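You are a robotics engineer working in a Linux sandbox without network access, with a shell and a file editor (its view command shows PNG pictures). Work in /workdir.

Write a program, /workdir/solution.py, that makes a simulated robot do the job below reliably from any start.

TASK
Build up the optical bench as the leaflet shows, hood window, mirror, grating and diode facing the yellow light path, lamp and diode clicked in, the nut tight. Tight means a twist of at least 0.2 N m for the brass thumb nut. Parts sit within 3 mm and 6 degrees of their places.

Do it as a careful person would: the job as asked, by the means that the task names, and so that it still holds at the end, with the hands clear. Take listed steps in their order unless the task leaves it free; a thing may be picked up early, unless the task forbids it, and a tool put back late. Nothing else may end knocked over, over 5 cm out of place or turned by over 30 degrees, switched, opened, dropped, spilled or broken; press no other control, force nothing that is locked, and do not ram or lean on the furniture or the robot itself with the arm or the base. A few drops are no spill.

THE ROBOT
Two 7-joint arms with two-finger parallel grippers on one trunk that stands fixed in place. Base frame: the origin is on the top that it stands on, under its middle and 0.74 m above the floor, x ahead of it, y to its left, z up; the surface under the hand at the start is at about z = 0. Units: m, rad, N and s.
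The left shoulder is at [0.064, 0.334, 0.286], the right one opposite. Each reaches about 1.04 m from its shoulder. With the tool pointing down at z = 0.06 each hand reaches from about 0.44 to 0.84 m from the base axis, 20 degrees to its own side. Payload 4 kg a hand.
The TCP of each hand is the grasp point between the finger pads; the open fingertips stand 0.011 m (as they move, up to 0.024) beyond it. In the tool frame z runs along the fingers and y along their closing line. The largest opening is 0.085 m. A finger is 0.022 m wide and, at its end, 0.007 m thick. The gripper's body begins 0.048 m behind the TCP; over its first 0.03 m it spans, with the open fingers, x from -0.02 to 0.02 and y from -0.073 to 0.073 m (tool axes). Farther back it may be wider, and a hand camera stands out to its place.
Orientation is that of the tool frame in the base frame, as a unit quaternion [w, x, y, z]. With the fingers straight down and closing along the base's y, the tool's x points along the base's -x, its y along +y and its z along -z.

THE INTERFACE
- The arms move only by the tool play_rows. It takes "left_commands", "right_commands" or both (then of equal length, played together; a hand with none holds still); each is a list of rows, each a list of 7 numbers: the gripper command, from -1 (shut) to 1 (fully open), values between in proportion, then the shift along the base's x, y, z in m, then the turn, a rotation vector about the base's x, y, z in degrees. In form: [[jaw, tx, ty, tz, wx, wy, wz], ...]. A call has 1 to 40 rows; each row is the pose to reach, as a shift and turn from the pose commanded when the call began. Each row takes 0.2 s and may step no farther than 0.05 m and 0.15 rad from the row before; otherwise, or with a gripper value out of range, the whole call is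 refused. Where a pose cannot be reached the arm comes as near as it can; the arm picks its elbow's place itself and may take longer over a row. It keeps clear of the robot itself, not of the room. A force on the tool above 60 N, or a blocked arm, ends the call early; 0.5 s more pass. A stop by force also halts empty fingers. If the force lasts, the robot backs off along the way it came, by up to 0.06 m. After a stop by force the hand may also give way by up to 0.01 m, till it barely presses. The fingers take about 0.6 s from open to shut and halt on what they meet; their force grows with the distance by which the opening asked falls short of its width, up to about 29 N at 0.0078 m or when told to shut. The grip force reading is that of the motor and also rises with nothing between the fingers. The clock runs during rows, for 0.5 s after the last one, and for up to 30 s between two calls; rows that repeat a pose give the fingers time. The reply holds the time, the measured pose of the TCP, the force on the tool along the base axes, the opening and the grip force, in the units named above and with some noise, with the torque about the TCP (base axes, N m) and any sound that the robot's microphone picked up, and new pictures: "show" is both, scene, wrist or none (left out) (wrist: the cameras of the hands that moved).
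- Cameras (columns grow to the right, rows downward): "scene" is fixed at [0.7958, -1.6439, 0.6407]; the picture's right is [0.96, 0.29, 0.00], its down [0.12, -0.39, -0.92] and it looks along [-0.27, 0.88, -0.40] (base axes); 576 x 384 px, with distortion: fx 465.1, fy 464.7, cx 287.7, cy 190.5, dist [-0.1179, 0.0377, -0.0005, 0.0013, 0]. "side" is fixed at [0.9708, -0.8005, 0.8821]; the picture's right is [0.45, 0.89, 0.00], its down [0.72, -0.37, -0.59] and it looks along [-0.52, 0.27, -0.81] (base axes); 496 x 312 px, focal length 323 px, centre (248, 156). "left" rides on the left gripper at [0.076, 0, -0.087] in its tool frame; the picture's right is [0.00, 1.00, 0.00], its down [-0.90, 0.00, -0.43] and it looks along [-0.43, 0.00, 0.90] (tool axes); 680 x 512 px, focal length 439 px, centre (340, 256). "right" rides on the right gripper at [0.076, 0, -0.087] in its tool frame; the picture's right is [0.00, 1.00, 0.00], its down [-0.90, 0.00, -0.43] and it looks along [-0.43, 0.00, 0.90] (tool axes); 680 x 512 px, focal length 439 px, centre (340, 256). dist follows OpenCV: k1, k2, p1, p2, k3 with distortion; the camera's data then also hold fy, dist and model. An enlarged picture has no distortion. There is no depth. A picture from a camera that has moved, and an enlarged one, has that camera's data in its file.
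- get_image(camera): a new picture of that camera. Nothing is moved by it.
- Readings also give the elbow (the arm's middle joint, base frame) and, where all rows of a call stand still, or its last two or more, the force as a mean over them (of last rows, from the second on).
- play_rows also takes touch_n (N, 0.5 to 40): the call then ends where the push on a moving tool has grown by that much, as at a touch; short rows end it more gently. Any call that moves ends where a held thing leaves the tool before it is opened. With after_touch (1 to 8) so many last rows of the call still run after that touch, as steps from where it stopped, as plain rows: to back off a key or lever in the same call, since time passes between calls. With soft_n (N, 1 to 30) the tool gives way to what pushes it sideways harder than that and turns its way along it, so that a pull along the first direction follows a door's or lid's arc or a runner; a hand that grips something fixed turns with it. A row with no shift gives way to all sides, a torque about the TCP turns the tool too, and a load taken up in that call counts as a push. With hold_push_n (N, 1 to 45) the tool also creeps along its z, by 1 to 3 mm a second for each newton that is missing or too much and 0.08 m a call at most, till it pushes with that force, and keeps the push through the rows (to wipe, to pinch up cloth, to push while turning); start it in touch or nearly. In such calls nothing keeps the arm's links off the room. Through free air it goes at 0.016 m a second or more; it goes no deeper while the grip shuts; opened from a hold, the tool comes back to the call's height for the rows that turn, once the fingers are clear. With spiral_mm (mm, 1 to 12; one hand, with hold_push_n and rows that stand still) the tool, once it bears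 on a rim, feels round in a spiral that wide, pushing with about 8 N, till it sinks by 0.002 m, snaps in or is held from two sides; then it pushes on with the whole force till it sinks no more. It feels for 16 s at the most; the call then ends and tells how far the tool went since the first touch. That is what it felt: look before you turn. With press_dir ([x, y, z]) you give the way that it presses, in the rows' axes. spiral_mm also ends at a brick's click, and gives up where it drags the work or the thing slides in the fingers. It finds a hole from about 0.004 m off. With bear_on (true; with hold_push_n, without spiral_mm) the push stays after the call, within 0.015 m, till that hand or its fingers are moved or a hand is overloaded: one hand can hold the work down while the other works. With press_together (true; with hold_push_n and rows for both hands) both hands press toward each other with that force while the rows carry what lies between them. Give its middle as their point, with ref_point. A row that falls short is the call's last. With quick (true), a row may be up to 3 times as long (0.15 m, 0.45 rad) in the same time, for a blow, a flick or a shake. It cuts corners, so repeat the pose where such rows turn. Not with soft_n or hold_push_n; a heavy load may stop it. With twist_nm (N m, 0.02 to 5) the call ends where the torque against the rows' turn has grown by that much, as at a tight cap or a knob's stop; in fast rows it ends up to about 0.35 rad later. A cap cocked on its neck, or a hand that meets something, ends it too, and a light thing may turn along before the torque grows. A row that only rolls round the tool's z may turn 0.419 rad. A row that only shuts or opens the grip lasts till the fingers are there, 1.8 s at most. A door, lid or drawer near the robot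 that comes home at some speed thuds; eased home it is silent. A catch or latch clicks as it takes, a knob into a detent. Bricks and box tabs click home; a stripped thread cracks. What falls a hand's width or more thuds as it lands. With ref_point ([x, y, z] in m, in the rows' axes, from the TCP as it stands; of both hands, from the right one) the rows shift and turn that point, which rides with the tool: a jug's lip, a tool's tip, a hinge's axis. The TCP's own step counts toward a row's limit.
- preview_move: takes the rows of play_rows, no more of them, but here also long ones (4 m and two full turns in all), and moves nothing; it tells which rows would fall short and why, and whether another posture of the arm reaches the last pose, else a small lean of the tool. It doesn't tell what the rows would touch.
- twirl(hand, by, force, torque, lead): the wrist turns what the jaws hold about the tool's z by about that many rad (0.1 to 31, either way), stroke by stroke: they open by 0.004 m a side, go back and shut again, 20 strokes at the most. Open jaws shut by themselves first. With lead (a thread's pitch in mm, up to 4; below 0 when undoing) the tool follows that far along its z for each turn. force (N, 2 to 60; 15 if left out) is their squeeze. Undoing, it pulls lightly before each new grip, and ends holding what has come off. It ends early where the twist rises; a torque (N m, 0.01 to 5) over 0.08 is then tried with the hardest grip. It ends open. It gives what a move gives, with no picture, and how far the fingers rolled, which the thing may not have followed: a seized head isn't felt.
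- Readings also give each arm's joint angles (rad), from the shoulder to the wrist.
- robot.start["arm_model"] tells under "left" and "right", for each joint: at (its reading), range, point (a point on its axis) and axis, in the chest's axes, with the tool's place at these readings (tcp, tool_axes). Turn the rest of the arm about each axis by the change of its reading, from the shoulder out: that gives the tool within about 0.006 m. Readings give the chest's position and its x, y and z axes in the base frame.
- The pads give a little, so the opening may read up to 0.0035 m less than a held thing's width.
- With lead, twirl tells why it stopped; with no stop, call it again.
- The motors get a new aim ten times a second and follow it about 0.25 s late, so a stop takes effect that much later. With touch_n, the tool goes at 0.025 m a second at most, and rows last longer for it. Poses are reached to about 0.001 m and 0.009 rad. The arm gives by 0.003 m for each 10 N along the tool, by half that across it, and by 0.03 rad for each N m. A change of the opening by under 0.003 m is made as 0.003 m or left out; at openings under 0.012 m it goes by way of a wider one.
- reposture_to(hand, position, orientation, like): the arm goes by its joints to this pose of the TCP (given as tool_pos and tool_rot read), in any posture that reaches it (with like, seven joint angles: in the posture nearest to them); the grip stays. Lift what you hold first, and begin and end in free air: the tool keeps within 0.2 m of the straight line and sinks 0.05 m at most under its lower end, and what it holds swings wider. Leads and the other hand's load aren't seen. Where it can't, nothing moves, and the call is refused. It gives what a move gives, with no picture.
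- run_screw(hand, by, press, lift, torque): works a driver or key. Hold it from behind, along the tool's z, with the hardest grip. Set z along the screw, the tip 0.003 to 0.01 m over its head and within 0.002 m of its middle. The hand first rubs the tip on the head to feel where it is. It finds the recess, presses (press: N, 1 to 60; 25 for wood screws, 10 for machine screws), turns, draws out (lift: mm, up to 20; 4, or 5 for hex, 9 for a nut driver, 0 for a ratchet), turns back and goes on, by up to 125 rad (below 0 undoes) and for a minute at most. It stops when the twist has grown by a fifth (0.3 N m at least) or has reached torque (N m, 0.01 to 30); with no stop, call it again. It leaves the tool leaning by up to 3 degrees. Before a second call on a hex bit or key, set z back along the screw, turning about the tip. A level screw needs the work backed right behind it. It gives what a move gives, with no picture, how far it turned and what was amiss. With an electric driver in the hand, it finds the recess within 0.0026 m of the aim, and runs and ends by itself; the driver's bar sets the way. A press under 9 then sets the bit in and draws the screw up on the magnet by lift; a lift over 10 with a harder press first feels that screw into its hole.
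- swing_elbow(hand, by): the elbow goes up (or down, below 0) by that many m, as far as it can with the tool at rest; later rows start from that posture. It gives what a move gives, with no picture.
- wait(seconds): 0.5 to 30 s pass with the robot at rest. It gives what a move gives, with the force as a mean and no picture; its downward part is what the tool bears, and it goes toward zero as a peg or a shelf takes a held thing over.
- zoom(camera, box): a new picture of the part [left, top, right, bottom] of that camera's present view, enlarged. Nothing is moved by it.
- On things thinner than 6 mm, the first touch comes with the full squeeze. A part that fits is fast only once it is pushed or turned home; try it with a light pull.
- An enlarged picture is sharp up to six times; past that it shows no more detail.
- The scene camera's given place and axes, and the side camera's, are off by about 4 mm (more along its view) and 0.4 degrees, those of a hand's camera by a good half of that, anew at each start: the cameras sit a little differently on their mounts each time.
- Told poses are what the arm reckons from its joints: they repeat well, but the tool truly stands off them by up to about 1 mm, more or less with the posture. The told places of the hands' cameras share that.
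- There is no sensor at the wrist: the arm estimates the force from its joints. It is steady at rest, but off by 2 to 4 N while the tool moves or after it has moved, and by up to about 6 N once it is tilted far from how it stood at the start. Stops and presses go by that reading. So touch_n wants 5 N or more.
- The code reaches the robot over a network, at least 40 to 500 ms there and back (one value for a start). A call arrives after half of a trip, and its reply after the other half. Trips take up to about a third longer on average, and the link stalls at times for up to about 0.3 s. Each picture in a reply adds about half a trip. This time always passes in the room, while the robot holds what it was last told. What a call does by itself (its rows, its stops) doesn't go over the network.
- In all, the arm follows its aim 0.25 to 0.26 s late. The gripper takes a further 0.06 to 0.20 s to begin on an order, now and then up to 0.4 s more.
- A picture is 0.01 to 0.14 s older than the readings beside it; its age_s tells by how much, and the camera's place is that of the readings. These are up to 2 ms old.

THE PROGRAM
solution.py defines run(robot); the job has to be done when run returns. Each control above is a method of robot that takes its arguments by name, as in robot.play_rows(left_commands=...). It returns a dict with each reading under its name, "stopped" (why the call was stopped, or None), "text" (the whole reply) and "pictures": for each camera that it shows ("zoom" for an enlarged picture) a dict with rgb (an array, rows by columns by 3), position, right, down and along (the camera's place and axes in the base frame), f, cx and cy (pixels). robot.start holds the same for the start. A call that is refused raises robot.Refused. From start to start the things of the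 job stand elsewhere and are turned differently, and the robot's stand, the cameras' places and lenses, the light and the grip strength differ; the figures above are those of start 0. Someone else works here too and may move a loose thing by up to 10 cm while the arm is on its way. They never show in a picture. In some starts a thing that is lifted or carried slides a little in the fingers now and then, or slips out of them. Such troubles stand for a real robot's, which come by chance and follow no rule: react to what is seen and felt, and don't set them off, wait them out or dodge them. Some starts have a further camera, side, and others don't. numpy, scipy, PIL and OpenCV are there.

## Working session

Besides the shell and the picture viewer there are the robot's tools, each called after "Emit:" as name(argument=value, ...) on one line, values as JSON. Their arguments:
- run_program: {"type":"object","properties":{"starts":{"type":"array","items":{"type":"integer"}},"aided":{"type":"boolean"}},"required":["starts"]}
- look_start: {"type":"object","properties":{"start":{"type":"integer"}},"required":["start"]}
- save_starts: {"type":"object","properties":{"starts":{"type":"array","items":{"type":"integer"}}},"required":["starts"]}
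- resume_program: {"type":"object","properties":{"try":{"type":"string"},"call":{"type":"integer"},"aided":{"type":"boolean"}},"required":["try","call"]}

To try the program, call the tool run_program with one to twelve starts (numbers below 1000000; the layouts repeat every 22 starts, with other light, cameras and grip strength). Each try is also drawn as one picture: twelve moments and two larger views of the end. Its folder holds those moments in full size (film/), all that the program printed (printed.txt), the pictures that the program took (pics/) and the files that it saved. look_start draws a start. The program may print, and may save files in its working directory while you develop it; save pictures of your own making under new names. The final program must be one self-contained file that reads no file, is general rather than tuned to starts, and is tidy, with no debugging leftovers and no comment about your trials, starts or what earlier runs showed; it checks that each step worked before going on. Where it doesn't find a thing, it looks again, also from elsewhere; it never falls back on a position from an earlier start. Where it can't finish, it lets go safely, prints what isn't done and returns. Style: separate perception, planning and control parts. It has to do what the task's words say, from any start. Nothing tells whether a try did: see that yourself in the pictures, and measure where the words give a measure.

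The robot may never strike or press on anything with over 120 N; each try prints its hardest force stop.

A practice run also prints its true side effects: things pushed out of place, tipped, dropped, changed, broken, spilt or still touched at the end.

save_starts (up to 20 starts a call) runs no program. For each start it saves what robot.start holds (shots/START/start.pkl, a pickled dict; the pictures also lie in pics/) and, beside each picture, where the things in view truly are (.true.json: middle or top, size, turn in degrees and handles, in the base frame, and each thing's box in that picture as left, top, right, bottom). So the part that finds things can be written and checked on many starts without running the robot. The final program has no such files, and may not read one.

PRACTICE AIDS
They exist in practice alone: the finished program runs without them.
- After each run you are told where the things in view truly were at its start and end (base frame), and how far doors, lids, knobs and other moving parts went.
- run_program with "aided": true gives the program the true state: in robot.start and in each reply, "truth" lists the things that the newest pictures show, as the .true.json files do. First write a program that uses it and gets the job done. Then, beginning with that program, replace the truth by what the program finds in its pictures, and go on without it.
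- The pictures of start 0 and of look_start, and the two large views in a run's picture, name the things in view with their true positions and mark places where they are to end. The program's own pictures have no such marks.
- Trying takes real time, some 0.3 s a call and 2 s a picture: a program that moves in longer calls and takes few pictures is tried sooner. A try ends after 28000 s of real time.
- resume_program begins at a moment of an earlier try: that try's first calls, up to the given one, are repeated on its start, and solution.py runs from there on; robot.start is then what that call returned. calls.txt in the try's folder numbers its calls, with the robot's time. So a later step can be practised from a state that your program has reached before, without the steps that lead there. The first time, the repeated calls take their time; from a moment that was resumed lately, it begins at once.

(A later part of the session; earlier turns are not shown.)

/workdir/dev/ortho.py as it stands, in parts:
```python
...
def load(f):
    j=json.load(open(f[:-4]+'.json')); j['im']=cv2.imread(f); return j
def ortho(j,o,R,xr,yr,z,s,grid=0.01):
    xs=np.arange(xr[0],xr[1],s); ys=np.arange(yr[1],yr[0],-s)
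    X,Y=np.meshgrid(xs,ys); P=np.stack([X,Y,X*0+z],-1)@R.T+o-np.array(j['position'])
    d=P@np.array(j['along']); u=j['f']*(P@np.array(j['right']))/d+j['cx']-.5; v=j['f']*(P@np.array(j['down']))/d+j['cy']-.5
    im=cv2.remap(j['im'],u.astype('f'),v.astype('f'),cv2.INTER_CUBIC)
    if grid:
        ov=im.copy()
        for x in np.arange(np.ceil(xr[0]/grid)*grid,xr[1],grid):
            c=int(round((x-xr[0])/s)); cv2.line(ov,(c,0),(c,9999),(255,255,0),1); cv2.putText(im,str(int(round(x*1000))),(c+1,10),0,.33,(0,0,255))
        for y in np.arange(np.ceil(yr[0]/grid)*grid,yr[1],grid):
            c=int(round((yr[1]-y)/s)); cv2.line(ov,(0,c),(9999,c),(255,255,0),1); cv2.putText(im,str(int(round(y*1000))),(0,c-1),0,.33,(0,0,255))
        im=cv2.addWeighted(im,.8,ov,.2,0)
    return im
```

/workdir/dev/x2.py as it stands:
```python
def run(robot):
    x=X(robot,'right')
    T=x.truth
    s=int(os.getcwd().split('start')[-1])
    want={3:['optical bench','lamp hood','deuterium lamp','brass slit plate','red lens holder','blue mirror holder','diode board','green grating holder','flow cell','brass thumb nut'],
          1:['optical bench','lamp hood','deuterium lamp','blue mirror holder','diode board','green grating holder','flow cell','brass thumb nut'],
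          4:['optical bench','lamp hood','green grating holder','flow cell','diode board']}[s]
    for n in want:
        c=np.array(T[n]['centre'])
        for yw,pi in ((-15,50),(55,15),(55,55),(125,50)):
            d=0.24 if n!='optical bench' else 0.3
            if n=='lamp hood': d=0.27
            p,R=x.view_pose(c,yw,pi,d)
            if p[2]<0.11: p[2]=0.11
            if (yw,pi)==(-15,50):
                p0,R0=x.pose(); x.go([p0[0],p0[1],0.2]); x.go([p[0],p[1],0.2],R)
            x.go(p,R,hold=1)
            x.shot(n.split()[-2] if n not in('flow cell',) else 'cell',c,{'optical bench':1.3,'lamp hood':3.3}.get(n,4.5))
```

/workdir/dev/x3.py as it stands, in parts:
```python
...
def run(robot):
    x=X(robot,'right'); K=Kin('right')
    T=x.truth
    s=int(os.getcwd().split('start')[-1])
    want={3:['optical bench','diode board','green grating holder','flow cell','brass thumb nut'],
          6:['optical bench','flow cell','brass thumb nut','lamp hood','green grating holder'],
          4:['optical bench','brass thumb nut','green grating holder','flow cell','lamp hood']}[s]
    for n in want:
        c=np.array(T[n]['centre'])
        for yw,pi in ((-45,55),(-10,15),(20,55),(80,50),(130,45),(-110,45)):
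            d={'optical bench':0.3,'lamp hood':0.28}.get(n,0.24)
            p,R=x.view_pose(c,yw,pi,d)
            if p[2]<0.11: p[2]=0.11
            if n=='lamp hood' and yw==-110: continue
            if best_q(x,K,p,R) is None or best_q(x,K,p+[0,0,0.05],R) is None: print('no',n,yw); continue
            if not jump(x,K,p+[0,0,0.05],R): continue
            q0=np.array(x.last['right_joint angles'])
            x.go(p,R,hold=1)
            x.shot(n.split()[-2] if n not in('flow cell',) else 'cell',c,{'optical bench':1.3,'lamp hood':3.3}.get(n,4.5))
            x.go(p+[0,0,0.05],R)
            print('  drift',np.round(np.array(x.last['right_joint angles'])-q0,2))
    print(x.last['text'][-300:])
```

```bash
mkdir -p /workdir/dev/src; cd /workdir/dev/src; cat > 00_head.py <<'E'
"""Builds up the optical bench as its leaflet shows.

The file has five parts: geometry helpers, the shapes of the things, perception
(pictures to poses and an obstacle map), planning (postures, views, grasps and
regrasps) and control (arm motions and the steps of the job).  Lengths are in
metres, except in the shape tables, which are in millimetres.  A pose is a 4 x 4
matrix; most functions also take stacks of them.
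"""
import itertools

import cv2
import numpy as np
from scipy import ndimage
from scipy.spatial import cKDTree
from scipy.spatial.transform import Rotation

MM = 1e-3
X, Y, Z = np.eye(3)


# ======================================================================================
# Geometry
# ======================================================================================

def unit(v):
    v = np.asarray(v, float)
    return v / np.maximum(np.linalg.norm(v, axis=-1, keepdims=True), 1e-12)


def dot(a, b):
    return np.einsum("...i,...i->...", a, b)


def cross(a, b):
    return np.stack([a[..., 1] * b[..., 2] - a[..., 2] * b[..., 1],
                     a[..., 2] * b[..., 0] - a[..., 0] * b[..., 2],
                     a[..., 0] * b[..., 1] - a[..., 1] * b[..., 0]], -1)


def about(axis, angle):
    """Rotation matrices about the coordinate axis 0, 1 or 2."""
    c, s = np.cos(angle), np.sin(angle)
    i, j = (axis + 1) % 3, (axis + 2) % 3
    R = np.zeros(np.shape(angle) + (3, 3))
    R[..., axis, axis] = 1
    R[..., i, i], R[..., j, j], R[..., i, j], R[..., j, i] = c, c, -s, s
    return R


def spin(vector):
    """Rotation matrices of rotation vectors."""
    vector = np.asarray(vector, float)
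    return Rotation.from_rotvec(vector.reshape(-1, 3)).as_matrix().reshape(vector.shape + (3,))


def spin_of(R):
    """Rotation vectors of rotation matrices."""
    return Rotation.from_matrix(R.reshape(-1, 3, 3)).as_rotvec().reshape(R.shape[:-1])


def pose(R=np.eye(3), t=(0, 0, 0)):
    R, t = np.asarray(R, float), np.asarray(t, float)
    T = np.zeros(np.broadcast_shapes(R.shape[:-2], t.shape[:-1]) + (4, 4))
    T[..., :3, :3], T[..., :3, 3], T[..., 3, 3] = R, t, 1
    return T


def rot(T):
    return T[..., :3, :3]


def pos(T):
    return T[..., :3, 3]


def transposed(R):
    return np.swapaxes(R, -1, -2)


def inverse(T):
    back = transposed(rot(T))
    return pose(back, -(back @ pos(T)[..., None])[..., 0])


def carry(T, points):
    """The points (n x 3) of a frame as they lie when that frame is at the poses T."""
    return points @ transposed(rot(T)) + pos(T)[..., None, :]


def shifted(T, shift):
    return pose(rot(T), pos(T) + shift)


def turned(T, vector, centre):
    """The poses T turned by rotation vectors about a point."""
    R = spin(vector)
    return pose(R @ rot(T), (R @ (pos(T) - centre)[..., None])[..., 0] + centre)


def angle_between(A, B):
    """The angle of the turn that takes the rotations A to the rotations B."""
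    return np.arccos(np.clip((np.einsum("...ij,...ij->...", A, B) - 1) / 2, -1, 1))


def blend(A, B, share):
    """Poses on the straight way from A to B."""
    share = np.asarray(share, float)[..., None]
    return pose(spin(share * spin_of(rot(B) @ rot(A).T)) @ rot(A), pos(A) + share * (pos(B) - pos(A)))


def heading(angle):
    return np.stack([np.cos(angle), np.sin(angle), np.zeros(np.shape(angle))], -1)


def grid(*axes):
    """All combinations of the given values, one in each row."""
    return np.stack(np.meshgrid(*axes, indexing="ij"), -1).reshape(-1, len(axes))
E
cat > 10_shape.py <<'E'


# ======================================================================================
# Shapes
# ======================================================================================

COLOURS = ("table", "tan", "dark", "metal", "red", "blue", "green", "brass", "copper", "glass", "any")


def frame(x=0, y=0, z=0, axis=Z, yaw=0):
    """A frame for the shape tables: origin in mm, the way that its z points, yaw in degrees."""
    axis = np.asarray(axis, float)
    tip = cross(Z, axis)
    R = spin(unit(tip) * np.arccos(axis[2])) if tip.any() else np.diag([1, axis[2], axis[2]])
    return pose(about(2, np.radians(yaw)) @ R, np.array([x, y, z]) * MM)


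class Solid:
    """A box or a cylinder along z, given by its middle frame and its half sizes."""

    def __init__(self, T, half, is_round, opaque=True):
        self.T, self.half, self.is_round, self.opaque = T, np.asarray(half, float), is_round, opaque

    def distance(self, points):
        """Signed distance of points from the surface."""
        local = np.abs((points - pos(self.T)) @ rot(self.T))
        if self.is_round:
            gap = np.stack([np.hypot(local[..., 0], local[..., 1]), local[..., 2]], -1) - self.half[1:]
        else:
            gap = local - self.half
        return np.linalg.norm(np.maximum(gap, 0), axis=-1) + np.minimum(gap.max(-1), 0)

    def blocks(self, points, ways, shrink):
        """Whether the rays from the points pass through the solid, made smaller by shrink."""
        o, d = (points - pos(self.T)) @ rot(self.T), ways @ rot(self.T)
        half = np.maximum(self.half - shrink, 0.3 * self.half)
        near, far = 0.0, np.inf
        for k in (2,) if self.is_round else (0, 1, 2):
            rate = 1 / np.where(np.abs(d[..., k]) < 1e-9, 1e-9, d[..., k])
            middle, reach = -o[..., k] * rate, half[k] * np.abs(rate)
            near, far = np.maximum(near, middle - reach), np.minimum(far, middle + reach)
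        if self.is_round:
            a = d[..., 0] ** 2 + d[..., 1] ** 2 + 1e-12
            middle = -(o[..., 0] * d[..., 0] + o[..., 1] * d[..., 1]) / a
            square = middle ** 2 - (o[..., 0] ** 2 + o[..., 1] ** 2 - half[0] ** 2) / a
            reach = np.where(square > 0, np.sqrt(np.abs(square)), -1)
            near, far = np.maximum(near, middle - reach), np.minimum(far, middle + reach)
        return near < far


class Shape:
    """A rigid thing, as solids, coloured surface samples and samples of the edges that pictures show.

    An edge sample has a middle, a tangent, the normals of its two faces and the radius by which it
    is rounded.  The outline of a cylinder is an edge with no faces.
    """

    def __init__(self, edge_step=4.0, skin_step=2.5):
        self.edge_step, self.skin_step = edge_step, skin_step
        self.solids, self._edges, self._skin, self._paint = [], [], [], []

    def _add_edges(self, T, middle, tangent, first, second, radius, length, weight):
        n = len(middle)
        ways = [np.broadcast_to(v, (n, 3)) @ rot(T).T for v in (tangent, first, second)]
        self._edges.append(np.column_stack(
            [carry(T, middle * MM), *ways, np.tile([radius * MM, length * MM, weight], (n, 1))]))

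    def _add_skin(self, T, points, normals, area, colour):
        n = len(points)
        self._skin.append(np.column_stack(
            [carry(T, points * MM), np.broadcast_to(normals, (n, 3)) @ rot(T).T,
             np.broadcast_to(area, n) * MM * MM, np.full(n, COLOURS.index(colour))]))

    @staticmethod
    def _spread(length, step, least=1):
        n = max(least, int(length / step + 0.61))
        return (np.arange(n) + 0.5) / n

    def line(self, a, b, first=Z, second=Z, radius=0.0, at=frame(), weight=1.0):
        a, b = np.asarray(a, float), np.asarray(b, float)
        length = np.linalg.norm(b - a)
        share = self._spread(length, self.edge_step)
        self._add_edges(at, a + share[:, None] * (b - a), unit(b - a), first, second, radius,
                        length / len(share), weight)

    def circle(self, r, h=0.0, first=(0, 1), second=(0, 1), at=frame(), weight=1.0):
        """A round edge; the normals of its faces are given as (outward, upward)."""
        out = heading(2 * np.pi * self._spread(2 * np.pi * r, self.edge_step, 10))
        self._add_edges(at, r * out + h * Z, cross(Z, out), first[0] * out + first[1] * Z,
                        second[0] * out + second[1] * Z, 0.0, 2 * np.pi * r / len(out), weight)

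    def box(self, x, y, z, colour, radius=0.0, at=frame(), weight=1.0):
        low, high = np.array([x, y, z], float).T
        half, axes = (high - low) / 2, np.eye(3)
        T = at @ frame(*(low + high) / 2)
        self.solids.append(Solid(T, half * MM, False))
        for k in range(3):
            i, j = (k + 1) % 3, (k + 2) % 3
            for si, sj in itertools.product((-1, 1), repeat=2):
                corner = si * (half[i] - radius) * axes[i] + sj * (half[j] - radius) * axes[j]
                reach = (half[k] - radius) * axes[k]
                if weight:
                    self.line(corner - reach, corner + reach, si * axes[i], sj * axes[j], radius, T, weight)
            uv = grid(*[2 * self._spread(2 * half[m], self.skin_step) - 1 for m in (i, j)])
            face = uv[:, :1] * half[i] * axes[i] + uv[:, 1:] * half[j] * axes[j]
            for side in (-1, 1):
                self._add_skin(T, face + side * half[k] * axes[k], side * axes[k],
                               4 * half[i] * half[j] / len(uv), colour)

    def lathe(self, profile, colour, at=frame(), weight=1.0, opaque=True):
        """A turned body; the profile (radius, height) runs out along its bottom, up, and in along its top."""
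        profile = np.array(profile, float)
        runs = np.diff(profile, axis=0)
        normals = unit(runs[:, ::-1] * [1, -1])
        for k, (r, h) in enumerate(profile):
            if r > 0 and weight:
                self.circle(r, h, normals[max(k - 1, 0)], normals[min(k, len(runs) - 1)], at, weight)
        for (r, h), run, normal in zip(profile, runs, normals):
            length = np.linalg.norm(run)
            shares = self._spread(length, self.skin_step)
            for share in shares:
                ring = r + share * run[0]
                out = heading(2 * np.pi * self._spread(2 * np.pi * ring, self.skin_step, 4))
                self._add_skin(at, ring * out + (h + share * run[1]) * Z, normal[0] * out + normal[1] * Z,
                               2 * np.pi * ring * length / len(shares) / len(out), colour)
            if run[1] > 0:
                width = r + min(run[0], 0) if abs(run[0]) < 2 else r + run[0] / 2
                self.solids.append(Solid(at @ frame(z=h + run[1] / 2), np.array([width, width, run[1] / 2]) * MM,
                                         True, opaque))
            if run[1] > 0 and run[0] == 0 and weight:
                self.line(h * Z, (h + run[1]) * Z, 0 * Z, 0 * Z, r, at, weight)
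                self.line((h + run[1]) * Z, h * Z, 0 * Z, 0 * Z, r, at, weight)

    def disc(self, r, colour, at, weight=1.0):
        """A round spot on a face."""
        self.circle(r, at=at, weight=weight)
        self._paint.append((Solid(at, np.array([r, r, 0.7]) * MM, True), colour))

    def patch(self, u, v, colour, at, weight=1.0):
        """A rectangular spot on a face, u by v in size."""
        corners = np.array([[-u, -v, 0], [u, -v, 0], [u, v, 0], [-u, v, 0]]) / 2
        for k in range(4 if weight else 0):
            self.line(corners[k - 1], corners[k], at=at, weight=weight)
        self._paint.append((Solid(at, np.array([u / 2, v / 2, 0.7]) * MM, False), colour))

    def done(self):
        """Drops the samples that lie inside and gathers the rest in arrays."""
        edges, skin = np.vstack(self._edges or [np.zeros((0, 15))]), np.vstack(self._skin)
        self.opaque = [s for s in self.solids if s.opaque]
        self.hull = skin[self.distance(skin[:, :3]) > -0.2 * MM, :3]
        skin = skin[self.distance(skin[:, :3] + 0.3 * MM * skin[:, 3:6]) > 0]
        for spot, colour in self._paint:
            skin[spot.distance(skin[:, :3]) < 0, 7] = COLOURS.index(colour)
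        self.points, self.normals, self.areas, self.colours = skin[:, :3], skin[:, 3:6], skin[:, 6], skin[:, 7].astype(int)
        self.edge, self.tangent, self.first, self.second = (edges[:, k:k + 3] for k in (0, 3, 6, 9))
        self.radius, self.length, self.weight = edges[:, 12:].T
        self.outward = unit(self.first + self.second)
        self.is_outline = ~self.outward.any(1)
        self.corners = np.vstack([carry(s.T, s.half * (
            np.vstack([heading(np.arange(24) * np.pi / 12) + side * Z for side in (-1, 1)]) if s.is_round
            else grid((-1, 1), (-1, 1), (-1, 1)))) for s in self.solids])
        self.middle = (self.corners.min(0) + self.corners.max(0)) / 2
        self.reach = np.linalg.norm(self.corners - self.middle, axis=1).max()
        return self

    def distance(self, points):
        return np.min([s.distance(points) for s in self.solids], axis=0)

    def hides(self, points, ways, shrink=0.45 * MM):
        hidden = np.zeros(points.shape[:-1], bool)
        for solid in self.opaque:
            hidden |= solid.blocks(points, ways, shrink)
        return hidden
E
cat > 30_view.py <<'E'


# ======================================================================================
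# Perception
# ======================================================================================

class View:
    """A picture and the pose of its camera (x right, y down, z along)."""

    def __init__(self, rgb, T, f, cx, cy):
        self.rgb, self.T, self.f = rgb, T, f
        self.centre = np.array([cx, cy]) - 0.5
        self._edges = {}

    def project(self, points):
        """Pixel places and depths of points."""
        local = (points - pos(self.T)) @ rot(self.T)
        depth = np.maximum(local[..., 2], 1e-3)
        return self.centre + self.f * local[..., :2] / depth[..., None], depth

    def inside(self, uv, margin=0):
        height, width = self.rgb.shape[:2]
        return ((uv[..., 0] >= margin) & (uv[..., 0] <= width - 1 - margin)
                & (uv[..., 1] >= margin) & (uv[..., 1] <= height - 1 - margin))

    def rays(self, uv):
        flat = (np.asarray(uv, float) - self.centre) / self.f
        return unit(np.concatenate([flat, np.ones_like(flat[..., :1])], -1)) @ rot(self.T).T

    def edge_field(self, level):
        """The colour structure tensor of the picture shrunk by 2 ** level, in units of a clear edge."""
        if level not in self._edges:
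            image = self.rgb.astype(np.float32)
            for _ in range(level):
                image = cv2.pyrDown(image)
            image = cv2.GaussianBlur(image, (0, 0), 0.6 if level else 0.8)
            light = cv2.GaussianBlur(image.mean(2), (0, 0), 4) + 60
            gx, gy = (cv2.Scharr(image, cv2.CV_32F, *way) / 32 for way in ((1, 0), (0, 1)))
            field = np.dstack([dot(gx, gx), dot(gx, gy), dot(gy, gy)]) / light[..., None] ** 2
            clear = max(0.03, 4 * np.sqrt(np.percentile(field[::3, ::3, 0] + field[::3, ::3, 2], 35)))
            self._edges[level] = (field / clear ** 2).astype(np.float32)
        return self._edges[level]


def sample(image, uv):
    """An image's values at the places uv, zero outside it."""
    flat = uv.reshape(-1, 2).astype(np.float32)
    padded = np.zeros((len(flat) // 1024 + 1, 1024, 2), np.float32)
    padded.reshape(-1, 2)[:len(flat)] = flat
    values = cv2.remap(image, padded, None, cv2.INTER_LINEAR)
    return values.reshape((-1,) + image.shape[2:])[:len(flat)].reshape(uv.shape[:-1] + image.shape[2:])


class Trace:
    """The edges that a shape would show in a view at several poses, and the picture's edges near them."""

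    def __init__(self, shape, T, view, slack, others=(), stride=1):
        pick = slice(None, None, stride)
        tangent, outward = shape.tangent[pick], shape.outward[pick]
        eye = carry(inverse(T), pos(view.T)[None])
        way = unit(eye - shape.edge[pick])
        first, second = dot(way, shape.first[pick]), dot(way, shape.second[pick])
        side = unit(cross(tangent, way))
        side *= np.where(dot(side, outward) < 0, -1, 1)[..., None]
        crease = (first > 0) & (second > 0)
        points = shape.edge[pick] + shape.radius[pick, None] * np.where(crease[..., None], outward, side)
        owner, index = np.nonzero((np.maximum(first, second) > 0.1) | shape.is_outline[pick])
        points, way = points[owner, index], way[owner, index]
        shown = ~shape.hides(points, way)
        points = (rot(T)[owner] @ points[..., None])[..., 0] + pos(T)[owner]
        uv, depth = view.project(points)
        shown &= view.inside(uv, 3) & ~hidden_by(others, points, pos(view.T))
        owner, index, points, way, uv, depth = (a[shown] for a in (owner, index, points, way, uv, depth))
        along = (rot(T)[owner] @ tangent[index, :, None])[..., 0]
        plane = cross(points - pos(view.T), along) @ rot(view.T)
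        plane /= np.hypot(plane[:, 0], plane[:, 1])[:, None] + 1e-12
        self.owner, self.index, self.points, self.uv = owner, index * stride, points, uv
        self.normal, self.push = plane[:, :2], plane @ rot(view.T).T
        self.pixel = depth / view.f
        self.length = stride * (shape.length * shape.weight)[self.index] * np.sqrt(
            np.maximum(1 - dot(way, tangent[index]) ** 2, 0))
        self.blunt = crease[owner, index] & (shape.radius[self.index] > 0.3 * MM)
        self._search(view, slack)

    def _search(self, view, slack):
        """Finds each sample's offset to the picture's edges, and how well they bear it out (0 to 1)."""
        pixel = np.median(self.pixel) if len(self.pixel) else 1.0
        level = int(np.clip(np.round(np.log2(slack / pixel / 1.8)), 0, 3))
        step = self.pixel * 2 ** level
        spread = max(slack / pixel / 2 ** level, 0.7)
        offsets = np.arange(-np.ceil(2.2 * spread) - 1, np.ceil(2.2 * spread) + 2)
        field = sample(view.edge_field(level), self.uv[:, None] / 2 ** level + offsets[:, None] * self.normal[:, None])
        nx, ny = self.normal.T[:, :, None].astype(np.float32)
        across = nx * nx * field[..., 0] + 2 * nx * ny * field[..., 1] + ny * ny * field[..., 2]
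        strength = np.sqrt(np.maximum(across - 3 * (field[..., 0] + field[..., 2] - across), 0))
        before, here, after = strength[:, :-2], strength[:, 1:-1], strength[:, 2:]
        peak = (here >= before) & (here > after)
        place = offsets[1:-1] + np.where(peak, (after - before) / (4 * here - 2 * before - 2 * after + 1e-9), 0)
        support = peak * np.maximum(here - 0.2, 0) / (here + 0.6) * np.exp(-0.5 * (place / spread) ** 2)
        self.support = support.max(1)
        self.offset = step * (support ** 3 * place).sum(1) / ((support ** 3).sum(1) + 1e-12)
        self.slack = spread * step

    def trust(self):
        """The weights of the offsets in a least squares fit."""
        return self.length * self.support / (self.support + 0.15) * np.where(self.blunt, 0.3, 1) / self.slack ** 2 / (4 * MM)


def hidden_by(others, points, eye):
    """Whether points are hidden from the eye by other things, given as (shape, pose)."""
    hidden = np.zeros(points.shape[:-1], bool)
    for shape, T in others:
        local = (points - pos(T)) @ rot(T)
        hidden |= shape.hides(local, unit((eye - points) @ rot(T)))
    return hidden
E
cat > /workdir/dev/dims.py <<'E'
"""parametric shapes, for measuring only"""
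import glob
src=''.join(open(f).read() for f in sorted(glob.glob('/workdir/dev/src/[013]0_*.py')))
exec(src)
class D(dict):
    __getattr__=dict.__getitem__
def pocket(s,p,x,y,yaw,u,v,base,top,colour='dark'):
    at=frame(x,y,0,yaw=yaw); a,b=u/2+p.wall,v/2+p.wall; c,d=u/2+p.mouth,v/2+p.mouth
    for sx in (-1,1):
        s.box(sorted((sx*(u/2+.5),sx*a)),(-b,b),(base,top-1.2),colour,at=at,weight=0)
        s.box((-a,a),sorted((sx*(v/2+.5),sx*b)),(base,top-1.2),colour,at=at,weight=0)
        s.line((sx*a,-b,top),(sx*a,b,top),at=at); s.line((-a,sx*b,top),(a,sx*b,top),at=at)
        s.line((sx*c,-d,top),(sx*c,d,top),at=at,weight=.5); s.line((-c,sx*d,top),(c,sx*d,top),at=at,weight=.5)
def bench(p):
    s=Shape(4,8)
    s.box((-115,115),(-68,68),(0,p.h),'dark',p.r)
    for x,y,yaw,u,v in ((p.xl,p.y,0,14,30),(p.xs,p.y,0,6,32),(p.xm,p.ym,45,12,34),(p.xg,p.yg,-45,16,34),(p.xc,p.yc,0,30,44),(p.xd,-p.y,0,10,30)):
        pocket(s,p,x,y,yaw,u,v,p.h,p.top)
    s.lathe([(p.rs,p.h),(p.rs,p.hs-p.cs),(p.rs-p.cs,p.hs),(p.rh,p.hs)],'metal',frame(p.xo,p.y))
    s.lathe([(p.rt,p.h),(p.rt,p.ht-p.ct),(p.rt-p.ct,p.ht),(0,p.ht)],'metal',frame(p.xc,p.yt))
    for w in (-p.lw,p.lw):
        z=p.h+p.lz
        for a,b in ((-66,-42),(-14,8),(28,45)): s.line((a,p.y+w,z),(b,p.y+w,z))
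        for a,b in ((-54,-36),(-24,-16),(-8,20),(28,62)): s.line((a,-p.y+w,z),(b,-p.y+w,z))
        for a,b in ((-14,-6),(6,14)): s.line((p.xk+w,a,z),(p.xk+w,b,z))
    return s.done()
def lens(p):
    s=Shape(2); s.box((-p.t,p.t),(-p.w,p.w),(0,p.h),'red',p.r)
    for k in (-1,1):
        s.disc(p.ro,'dark',frame(k*(p.t+p.e),0,p.z,axis=k*X)); s.disc(p.ri,'glass',frame(k*(p.t+p.e),0,p.z,axis=k*X))
    return s.done()
def slit(p):
    s=Shape(2); s.box((-p.t,p.t),(-p.w,p.w),(0,p.h),'brass',p.r)
    for k in (-1,1):
        s.patch(p.u,p.v,'dark',frame(k*(p.t+p.e),0,p.z,axis=k*X))
    return s.done()
def mirror(p):
    s=Shape(2); s.box((-p.t,p.t),(-p.w,p.w),(0,p.h),'blue',p.r)
    s.lathe([(p.ro,0),(p.ro,p.e-p.c),(p.ro-p.c,p.e),(0,p.e)],'metal',frame(p.t,0,p.z,axis=X))
    return s.done()
def grating(p):
    s=Shape(2); s.box((-p.t,p.t),(-p.w,p.w),(0,p.h),'green',p.r)
    s.box((p.t,p.t+p.e),(-p.v,p.v),(p.z-p.u,p.z+p.u),'any')
    return s.done()
def diode(p):
    s=Shape(2); s.box((-p.t,p.t),(-p.w,p.w),(0,p.f),'dark',p.r)
    s.box((p.b0,p.b1),(-p.v,p.v),(p.f,p.h),'green')
    s.lathe([(p.ro,p.b1),(p.ro,p.e-p.c),(p.ro-p.c,p.e),(0,p.e)],'brass',frame(0,0,p.z,axis=X))
    s.disc(p.ri,'dark',frame(p.e,0,p.z,axis=X))
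    return s.done()
def cell(p):
    s=Shape(2); s.box((-p.t,p.t),(-p.w,p.w),(0,p.h),'metal',p.r)
    s.disc(p.rh,'dark',frame(0,p.yh,p.h))
    for k in (-1,1):
        s.lathe([(p.ro,0),(p.ro,p.e),(0,p.e)],'copper',frame(k*p.t,p.y,p.z,axis=k*X))
        s.disc(p.ri,'dark',frame(k*(p.t+p.e),p.y,p.z,axis=k*X))
        s.lathe([(p.rp,0),(p.rp,p.lp-p.cp),(p.rp-p.cp,p.lp),(0,p.lp)],'copper',frame(k*p.xp,p.w,p.zp,axis=Y))
    return s.done()
def hood(p):
    s=Shape(3); s.lathe([(p.rb,0),(p.r,0),(p.r,p.f0)],'metal')
    for k in range(5):
        z=p.f0+k*p.fp; s.lathe([(p.r,z),(p.rf,z),(p.rf,z+p.ft),(p.r,z+p.ft),(p.r,z+p.fp if k<4 else p.h)],'metal')
    s.circle(p.ri,p.h)
    s.lathe([(p.rs,p.s0),(p.rs,p.s1-p.c),(p.rs-p.c,p.s1),(0,p.s1)],'dark',frame(0,0,p.z,axis=X))
    s.disc(p.rw,'glass',frame(p.s1,0,p.z,axis=X))
    return s.done()
def lamp(p):
    s=Shape(2); s.lathe([(0,0),(p.rp-p.cp,0),(p.rp,p.cp),(p.rp,p.h0),(p.r,p.h0),(p.r,p.h1-p.c),(p.r-p.c,p.h1),(p.rg,p.h1)],'metal')
    s.lathe([(p.ri,p.h1),(p.ri,p.hi),(0,p.hi)],'metal')
    s.lathe([(p.rg,p.h1),(p.rg,p.hg),(p.rt,p.h),(0,p.h)],'glass',weight=.5,opaque=False)
    return s.done()
def nut(p):
    s=Shape(2); s.lathe([(p.rb,0),(p.rc-p.cc,0),(p.rc,p.cc),(p.rc,p.h0),(p.r-p.c,p.h0),(p.r,p.h0+p.c),(p.r,p.h-p.c),(p.r-p.c,p.h),(p.rt,p.h)],'brass')
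    return s.done()
P0=dict(
 bench=D(h=12,r=1.5,wall=4,mouth=2,top=20,y=32,xl=-28,xs=18,xm=78,ym=32,xg=78,yg=-32,xk=78,xc=6,yc=-38,yt=-51,xd=-66,xo=-84,rs=15,hs=26,cs=1.5,rh=7,rt=3,ht=62,ct=.8,lw=.8,lz=.1),
 lens=D(t=7,w=15,h=40,r=.8,ro=11,ri=9,z=24,e=.3),
 slit=D(t=3,w=16,h=40,r=.6,u=22,v=14,z=24,e=.1),
 mirror=D(t=6,w=17,h=40,r=.8,ro=13,e=3,c=.4,z=24),
 grating=D(t=8,w=17,h=40,r=.8,e=3,v=13,u=13,z=24),
 diode=D(t=5,w=15,f=10,r=.8,b0=-1,b1=1,v=15,h=44,ro=7,e=9,c=.6,z=24,ri=4.5),
 cell=D(t=15,w=22,h=34,r=1.2,rh=3.5,yh=-13,ro=7,e=.8,y=8,z=24,ri=2,rp=4.5,lp=9,cp=.8,xp=7,zp=24),
 hood=D(rb=17.5,r=20,f0=38,fp=6,ft=2.5,rf=23,h=66,ri=15.5,rs=8,s0=19,s1=29,c=.5,z=24,rw=5),
 lamp=D(rp=5,cp=1,h0=10,r=13,h1=22,c=1,rg=11,ri=5,hi=43,hg=50,rt=6,h=56),
 nut=D(rb=4,rc=7.5,cc=.6,h0=5,r=12.7,c=.8,h=15,rt=3.5))
import json,os
NAMES=dict(bench='optical bench',lens='red lens holder',slit='brass slit plate',mirror='blue mirror holder',grating='green grating holder',cell='flow cell',hood='lamp hood',diode='diode board',lamp='deuterium lamp',nut='brass thumb nut')
MOUNT=pose(np.array([[0,1,0],[-0.9027,0,-0.4303],[-0.4303,0,0.9027]]).T,[0.0757,0,-0.087]); MOUNT[:3,:3]=spin(spin_of(rot(MOUNT)))
def load_run(run):
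    J=[(f,json.load(open(f))) for f in sorted(glob.glob(f'/workdir/runs/{run}/x*.json'))]
    told=np.array([pose(spin(spin_of(np.array([j['right'],j['down'],j['along']]).T)),j['position']) for f,j in J])
    nom=np.array([pose(j['R'],j['p']) for f,j in J])@MOUNT
    dt=(pos(nom)-pos(told)).mean(0); dw=spin_of(rot(nom)@transposed(rot(told))).mean(0)
    V={}
    for (f,j),T in zip(J,told):
        v=View(cv2.imread(f[:-5]+'.png')[...,::-1].copy(),pose(spin(dw)@rot(T),pos(T)+dt),j['f'],j['cx'],j['cy']); v.name=os.path.basename(f)[:-5]; v.q=j['q']
        V[v.name]=v
    return V,{t['name']:t for t in J[-1][1]['truth']}
def refine(shape,T,views,slacks,its=3):
    T=T.copy()
    for sl in slacks:
        for _ in range(its):
            H=np.zeros((len(T),6,6)); g=np.zeros((len(T),6)); c=carry(T,shape.middle[None])[:,0]; sc=np.zeros(len(T))
            for v in views:
                t=Trace(shape,T,v,sl); J=np.hstack([t.push,cross(t.points-c[t.owner],t.push)]); w=t.trust()
                np.add.at(H,t.owner,w[:,None,None]*J[:,:,None]*J[:,None]); np.add.at(g,t.owner,(w*t.offset)[:,None]*J)
                np.add.at(sc,t.owner,t.length*(t.support-.25)*1000)
            H+=np.diag([1,1,1]+[shape.reach**2]*3)*.5/sl**2
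            d=np.linalg.solve(H,g[...,None])[...,0]; T=shifted(turned(T,d[:,3:],c),d[:,:3])
    return T,sc
def draw(shape,T,v,sl=.0003,im=None):
    t=Trace(shape,T[None],v,sl); im=v.rgb[...,::-1].copy() if im is None else im
    for uv,s in zip(t.uv,t.support): cv2.circle(im,(int(uv[0]*16),int(uv[1]*16)),22,(0,255,0) if s>.25 else (255,0,255),-1,cv2.LINE_AA,4)
    return im
E
cat > /workdir/dev/fitbench.py <<'E'
import sys; sys.path.insert(0,'/workdir/dev')
from dims import *
np.set_printoptions(precision=2,suppress=True,linewidth=150)
p=D(P0['bench']); S=bench(p)
for run in ('004_start3','005_start3','006_start3','006_start6','006_start4'):
    V,tr=load_run(run); t=tr['optical bench']; T=pose(about(2,np.radians(t['yaw'])),[*t['centre'][:2],0])[None]
    vs=[v for n,v in V.items() if 'bench' in n or 'optical' in n]
    T1,sc=refine(S,T,vs,(.002,.001,.0005))
    print(run,(pos(T1)-pos(T))*1000,np.degrees(spin_of(rot(T1)@transposed(rot(T)))),sc)
cv2.imwrite('/tmp/a.png',np.hstack([draw(S,T1[0],v,.0005) for v in vs[:3]]))
E
cd /workdir; time python3 dev/fitbench.py
```

```text
004_start3 [[0.16 1.08 1.1 ]] [[-0.72  0.26  0.03]] [4121.39]
005_start3 [[-1.3   0.53  1.69]] [[-0.28  0.13  0.07]] [1999.22]
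006_start3 [[-0.59  0.94  1.34]] [[ 0.04  0.16 -0.08]] [1899.7]
006_start6 [[0.05 1.36 2.4 ]] [[-0.07 -0.06 -0.01]] [2398.57]
006_start4 [[ 0.05 -0.42  1.09]] [[-0.32 -0.37 -0.55]] [1629.21]
real	0m2.837s
user	0m2.614s
sys	0m0.256s
```

View /tmp/a.png

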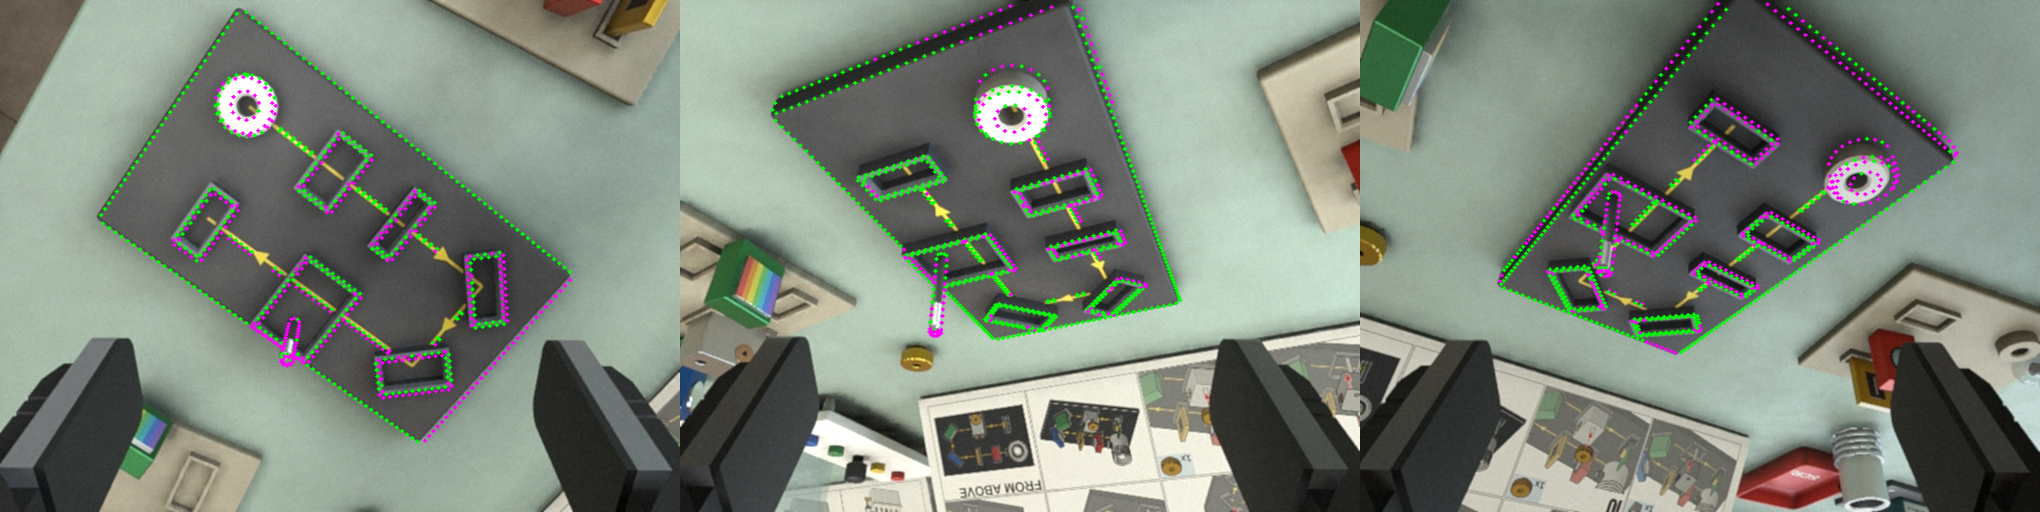

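```bash
cd /workdir; ls; ls dev dev/src runs; wc -l dev/*.py dev/src/*.py; cat dev/src/00_head.py
```

```text
dev
pics
runs
shots
solution.py
start0
dev:
dims.py
fitbench.py
mont.py
ortho.py
src
x1.py
x2.py
x3.py
xkin.py
xlib.py

dev/src:
00_head.py
10_shape.py
30_view.py

runs:
003_start16
004_start3
005_start1
005_start3
005_start4
006_start3
006_start4
006_start6
  114 dev/dims.py
   10 dev/fitbench.py
   14 dev/mont.py
   18 dev/ortho.py
   20 dev/x1.py
   18 dev/x2.py
   37 dev/x3.py
   38 dev/xkin.py
   54 dev/xlib.py
  117 dev/src/00_head.py
  173 dev/src/10_shape.py
  115 dev/src/30_view.py
  728 total
"""Builds up the optical bench as its leaflet shows.

The file has five parts: geometry helpers, the shapes of the things, perception
(pictures to poses and an obstacle map), planning (postures, views, grasps and
regrasps) and control (arm motions and the steps of the job).  Lengths are in
metres, except in the shape tables, which are in millimetres.  A pose is a 4 x 4
matrix; most functions also take stacks of them.
"""
import itertools

import cv2
import numpy as np
from scipy import ndimage
from scipy.spatial import cKDTree
from scipy.spatial.transform import Rotation

MM = 1e-3
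X, Y, Z = np.eye(3)


# ======================================================================================
# Geometry
# ======================================================================================

def unit(v):
    v = np.asarray(v, float)
    return v / np.maximum(np.linalg.norm(v, axis=-1, keepdims=True), 1e-12)


def dot(a, b):
    return np.einsum("...i,...i->...", a, b)


def cross(a, b):
    return np.stack([a[..., 1] * b[..., 2] - a[..., 2] * b[..., 1],
                     a[..., 2] * b[..., 0] - a[..., 0] * b[..., 2],
                     a[..., 0] * b[..., 1] - a[..., 1] * b[..., 0]], -1)


def about(axis, angle):
    """Rotation matrices about the coordinate axis 0, 1 or 2."""
    c, s = np.cos(angle), np.sin(angle)
    i, j = (axis + 1) % 3, (axis + 2) % 3
    R = np.zeros(np.shape(angle) + (3, 3))
    R[..., axis, axis] = 1
    R[..., i, i], R[..., j, j], R[..., i, j], R[..., j, i] = c, c, -s, s
    return R


def spin(vector):
    """Rotation matrices of rotation vectors."""
    vector = np.asarray(vector, float)
    return Rotation.from_rotvec(vector.reshape(-1, 3)).as_matrix().reshape(vector.shape + (3,))


def spin_of(R):
    """Rotation vectors of rotation matrices."""
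    return Rotation.from_matrix(R.reshape(-1, 3, 3)).as_rotvec().reshape(R.shape[:-1])


def pose(R=np.eye(3), t=(0, 0, 0)):
    R, t = np.asarray(R, float), np.asarray(t, float)
    T = np.zeros(np.broadcast_shapes(R.shape[:-2], t.shape[:-1]) + (4, 4))
    T[..., :3, :3], T[..., :3, 3], T[..., 3, 3] = R, t, 1
    return T


def rot(T):
    return T[..., :3, :3]


def pos(T):
    return T[..., :3, 3]


def transposed(R):
    return np.swapaxes(R, -1, -2)


def inverse(T):
    back = transposed(rot(T))
    return pose(back, -(back @ pos(T)[..., None])[..., 0])


def carry(T, points):
    """The points (n x 3) of a frame as they lie when that frame is at the poses T."""
    return points @ transposed(rot(T)) + pos(T)[..., None, :]


def shifted(T, shift):
    return pose(rot(T), pos(T) + shift)


def turned(T, vector, centre):
    """The poses T turned by rotation vectors about a point."""
    R = spin(vector)
    return pose(R @ rot(T), (R @ (pos(T) - centre)[..., None])[..., 0] + centre)


def angle_between(A, B):
    """The angle of the turn that takes the rotations A to the rotations B."""
    return np.arccos(np.clip((np.einsum("...ij,...ij->...", A, B) - 1) / 2, -1, 1))


def blend(A, B, share):
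    """Poses on the straight way from A to B."""
    share = np.asarray(share, float)[..., None]
    return pose(spin(share * spin_of(rot(B) @ rot(A).T)) @ rot(A), pos(A) + share * (pos(B) - pos(A)))


def heading(angle):
    return np.stack([np.cos(angle), np.sin(angle), np.zeros(np.shape(angle))], -1)


def grid(*axes):
    """All combinations of the given values, one in each row."""
    return np.stack(np.meshgrid(*axes, indexing="ij"), -1).reshape(-1, len(axes))
```

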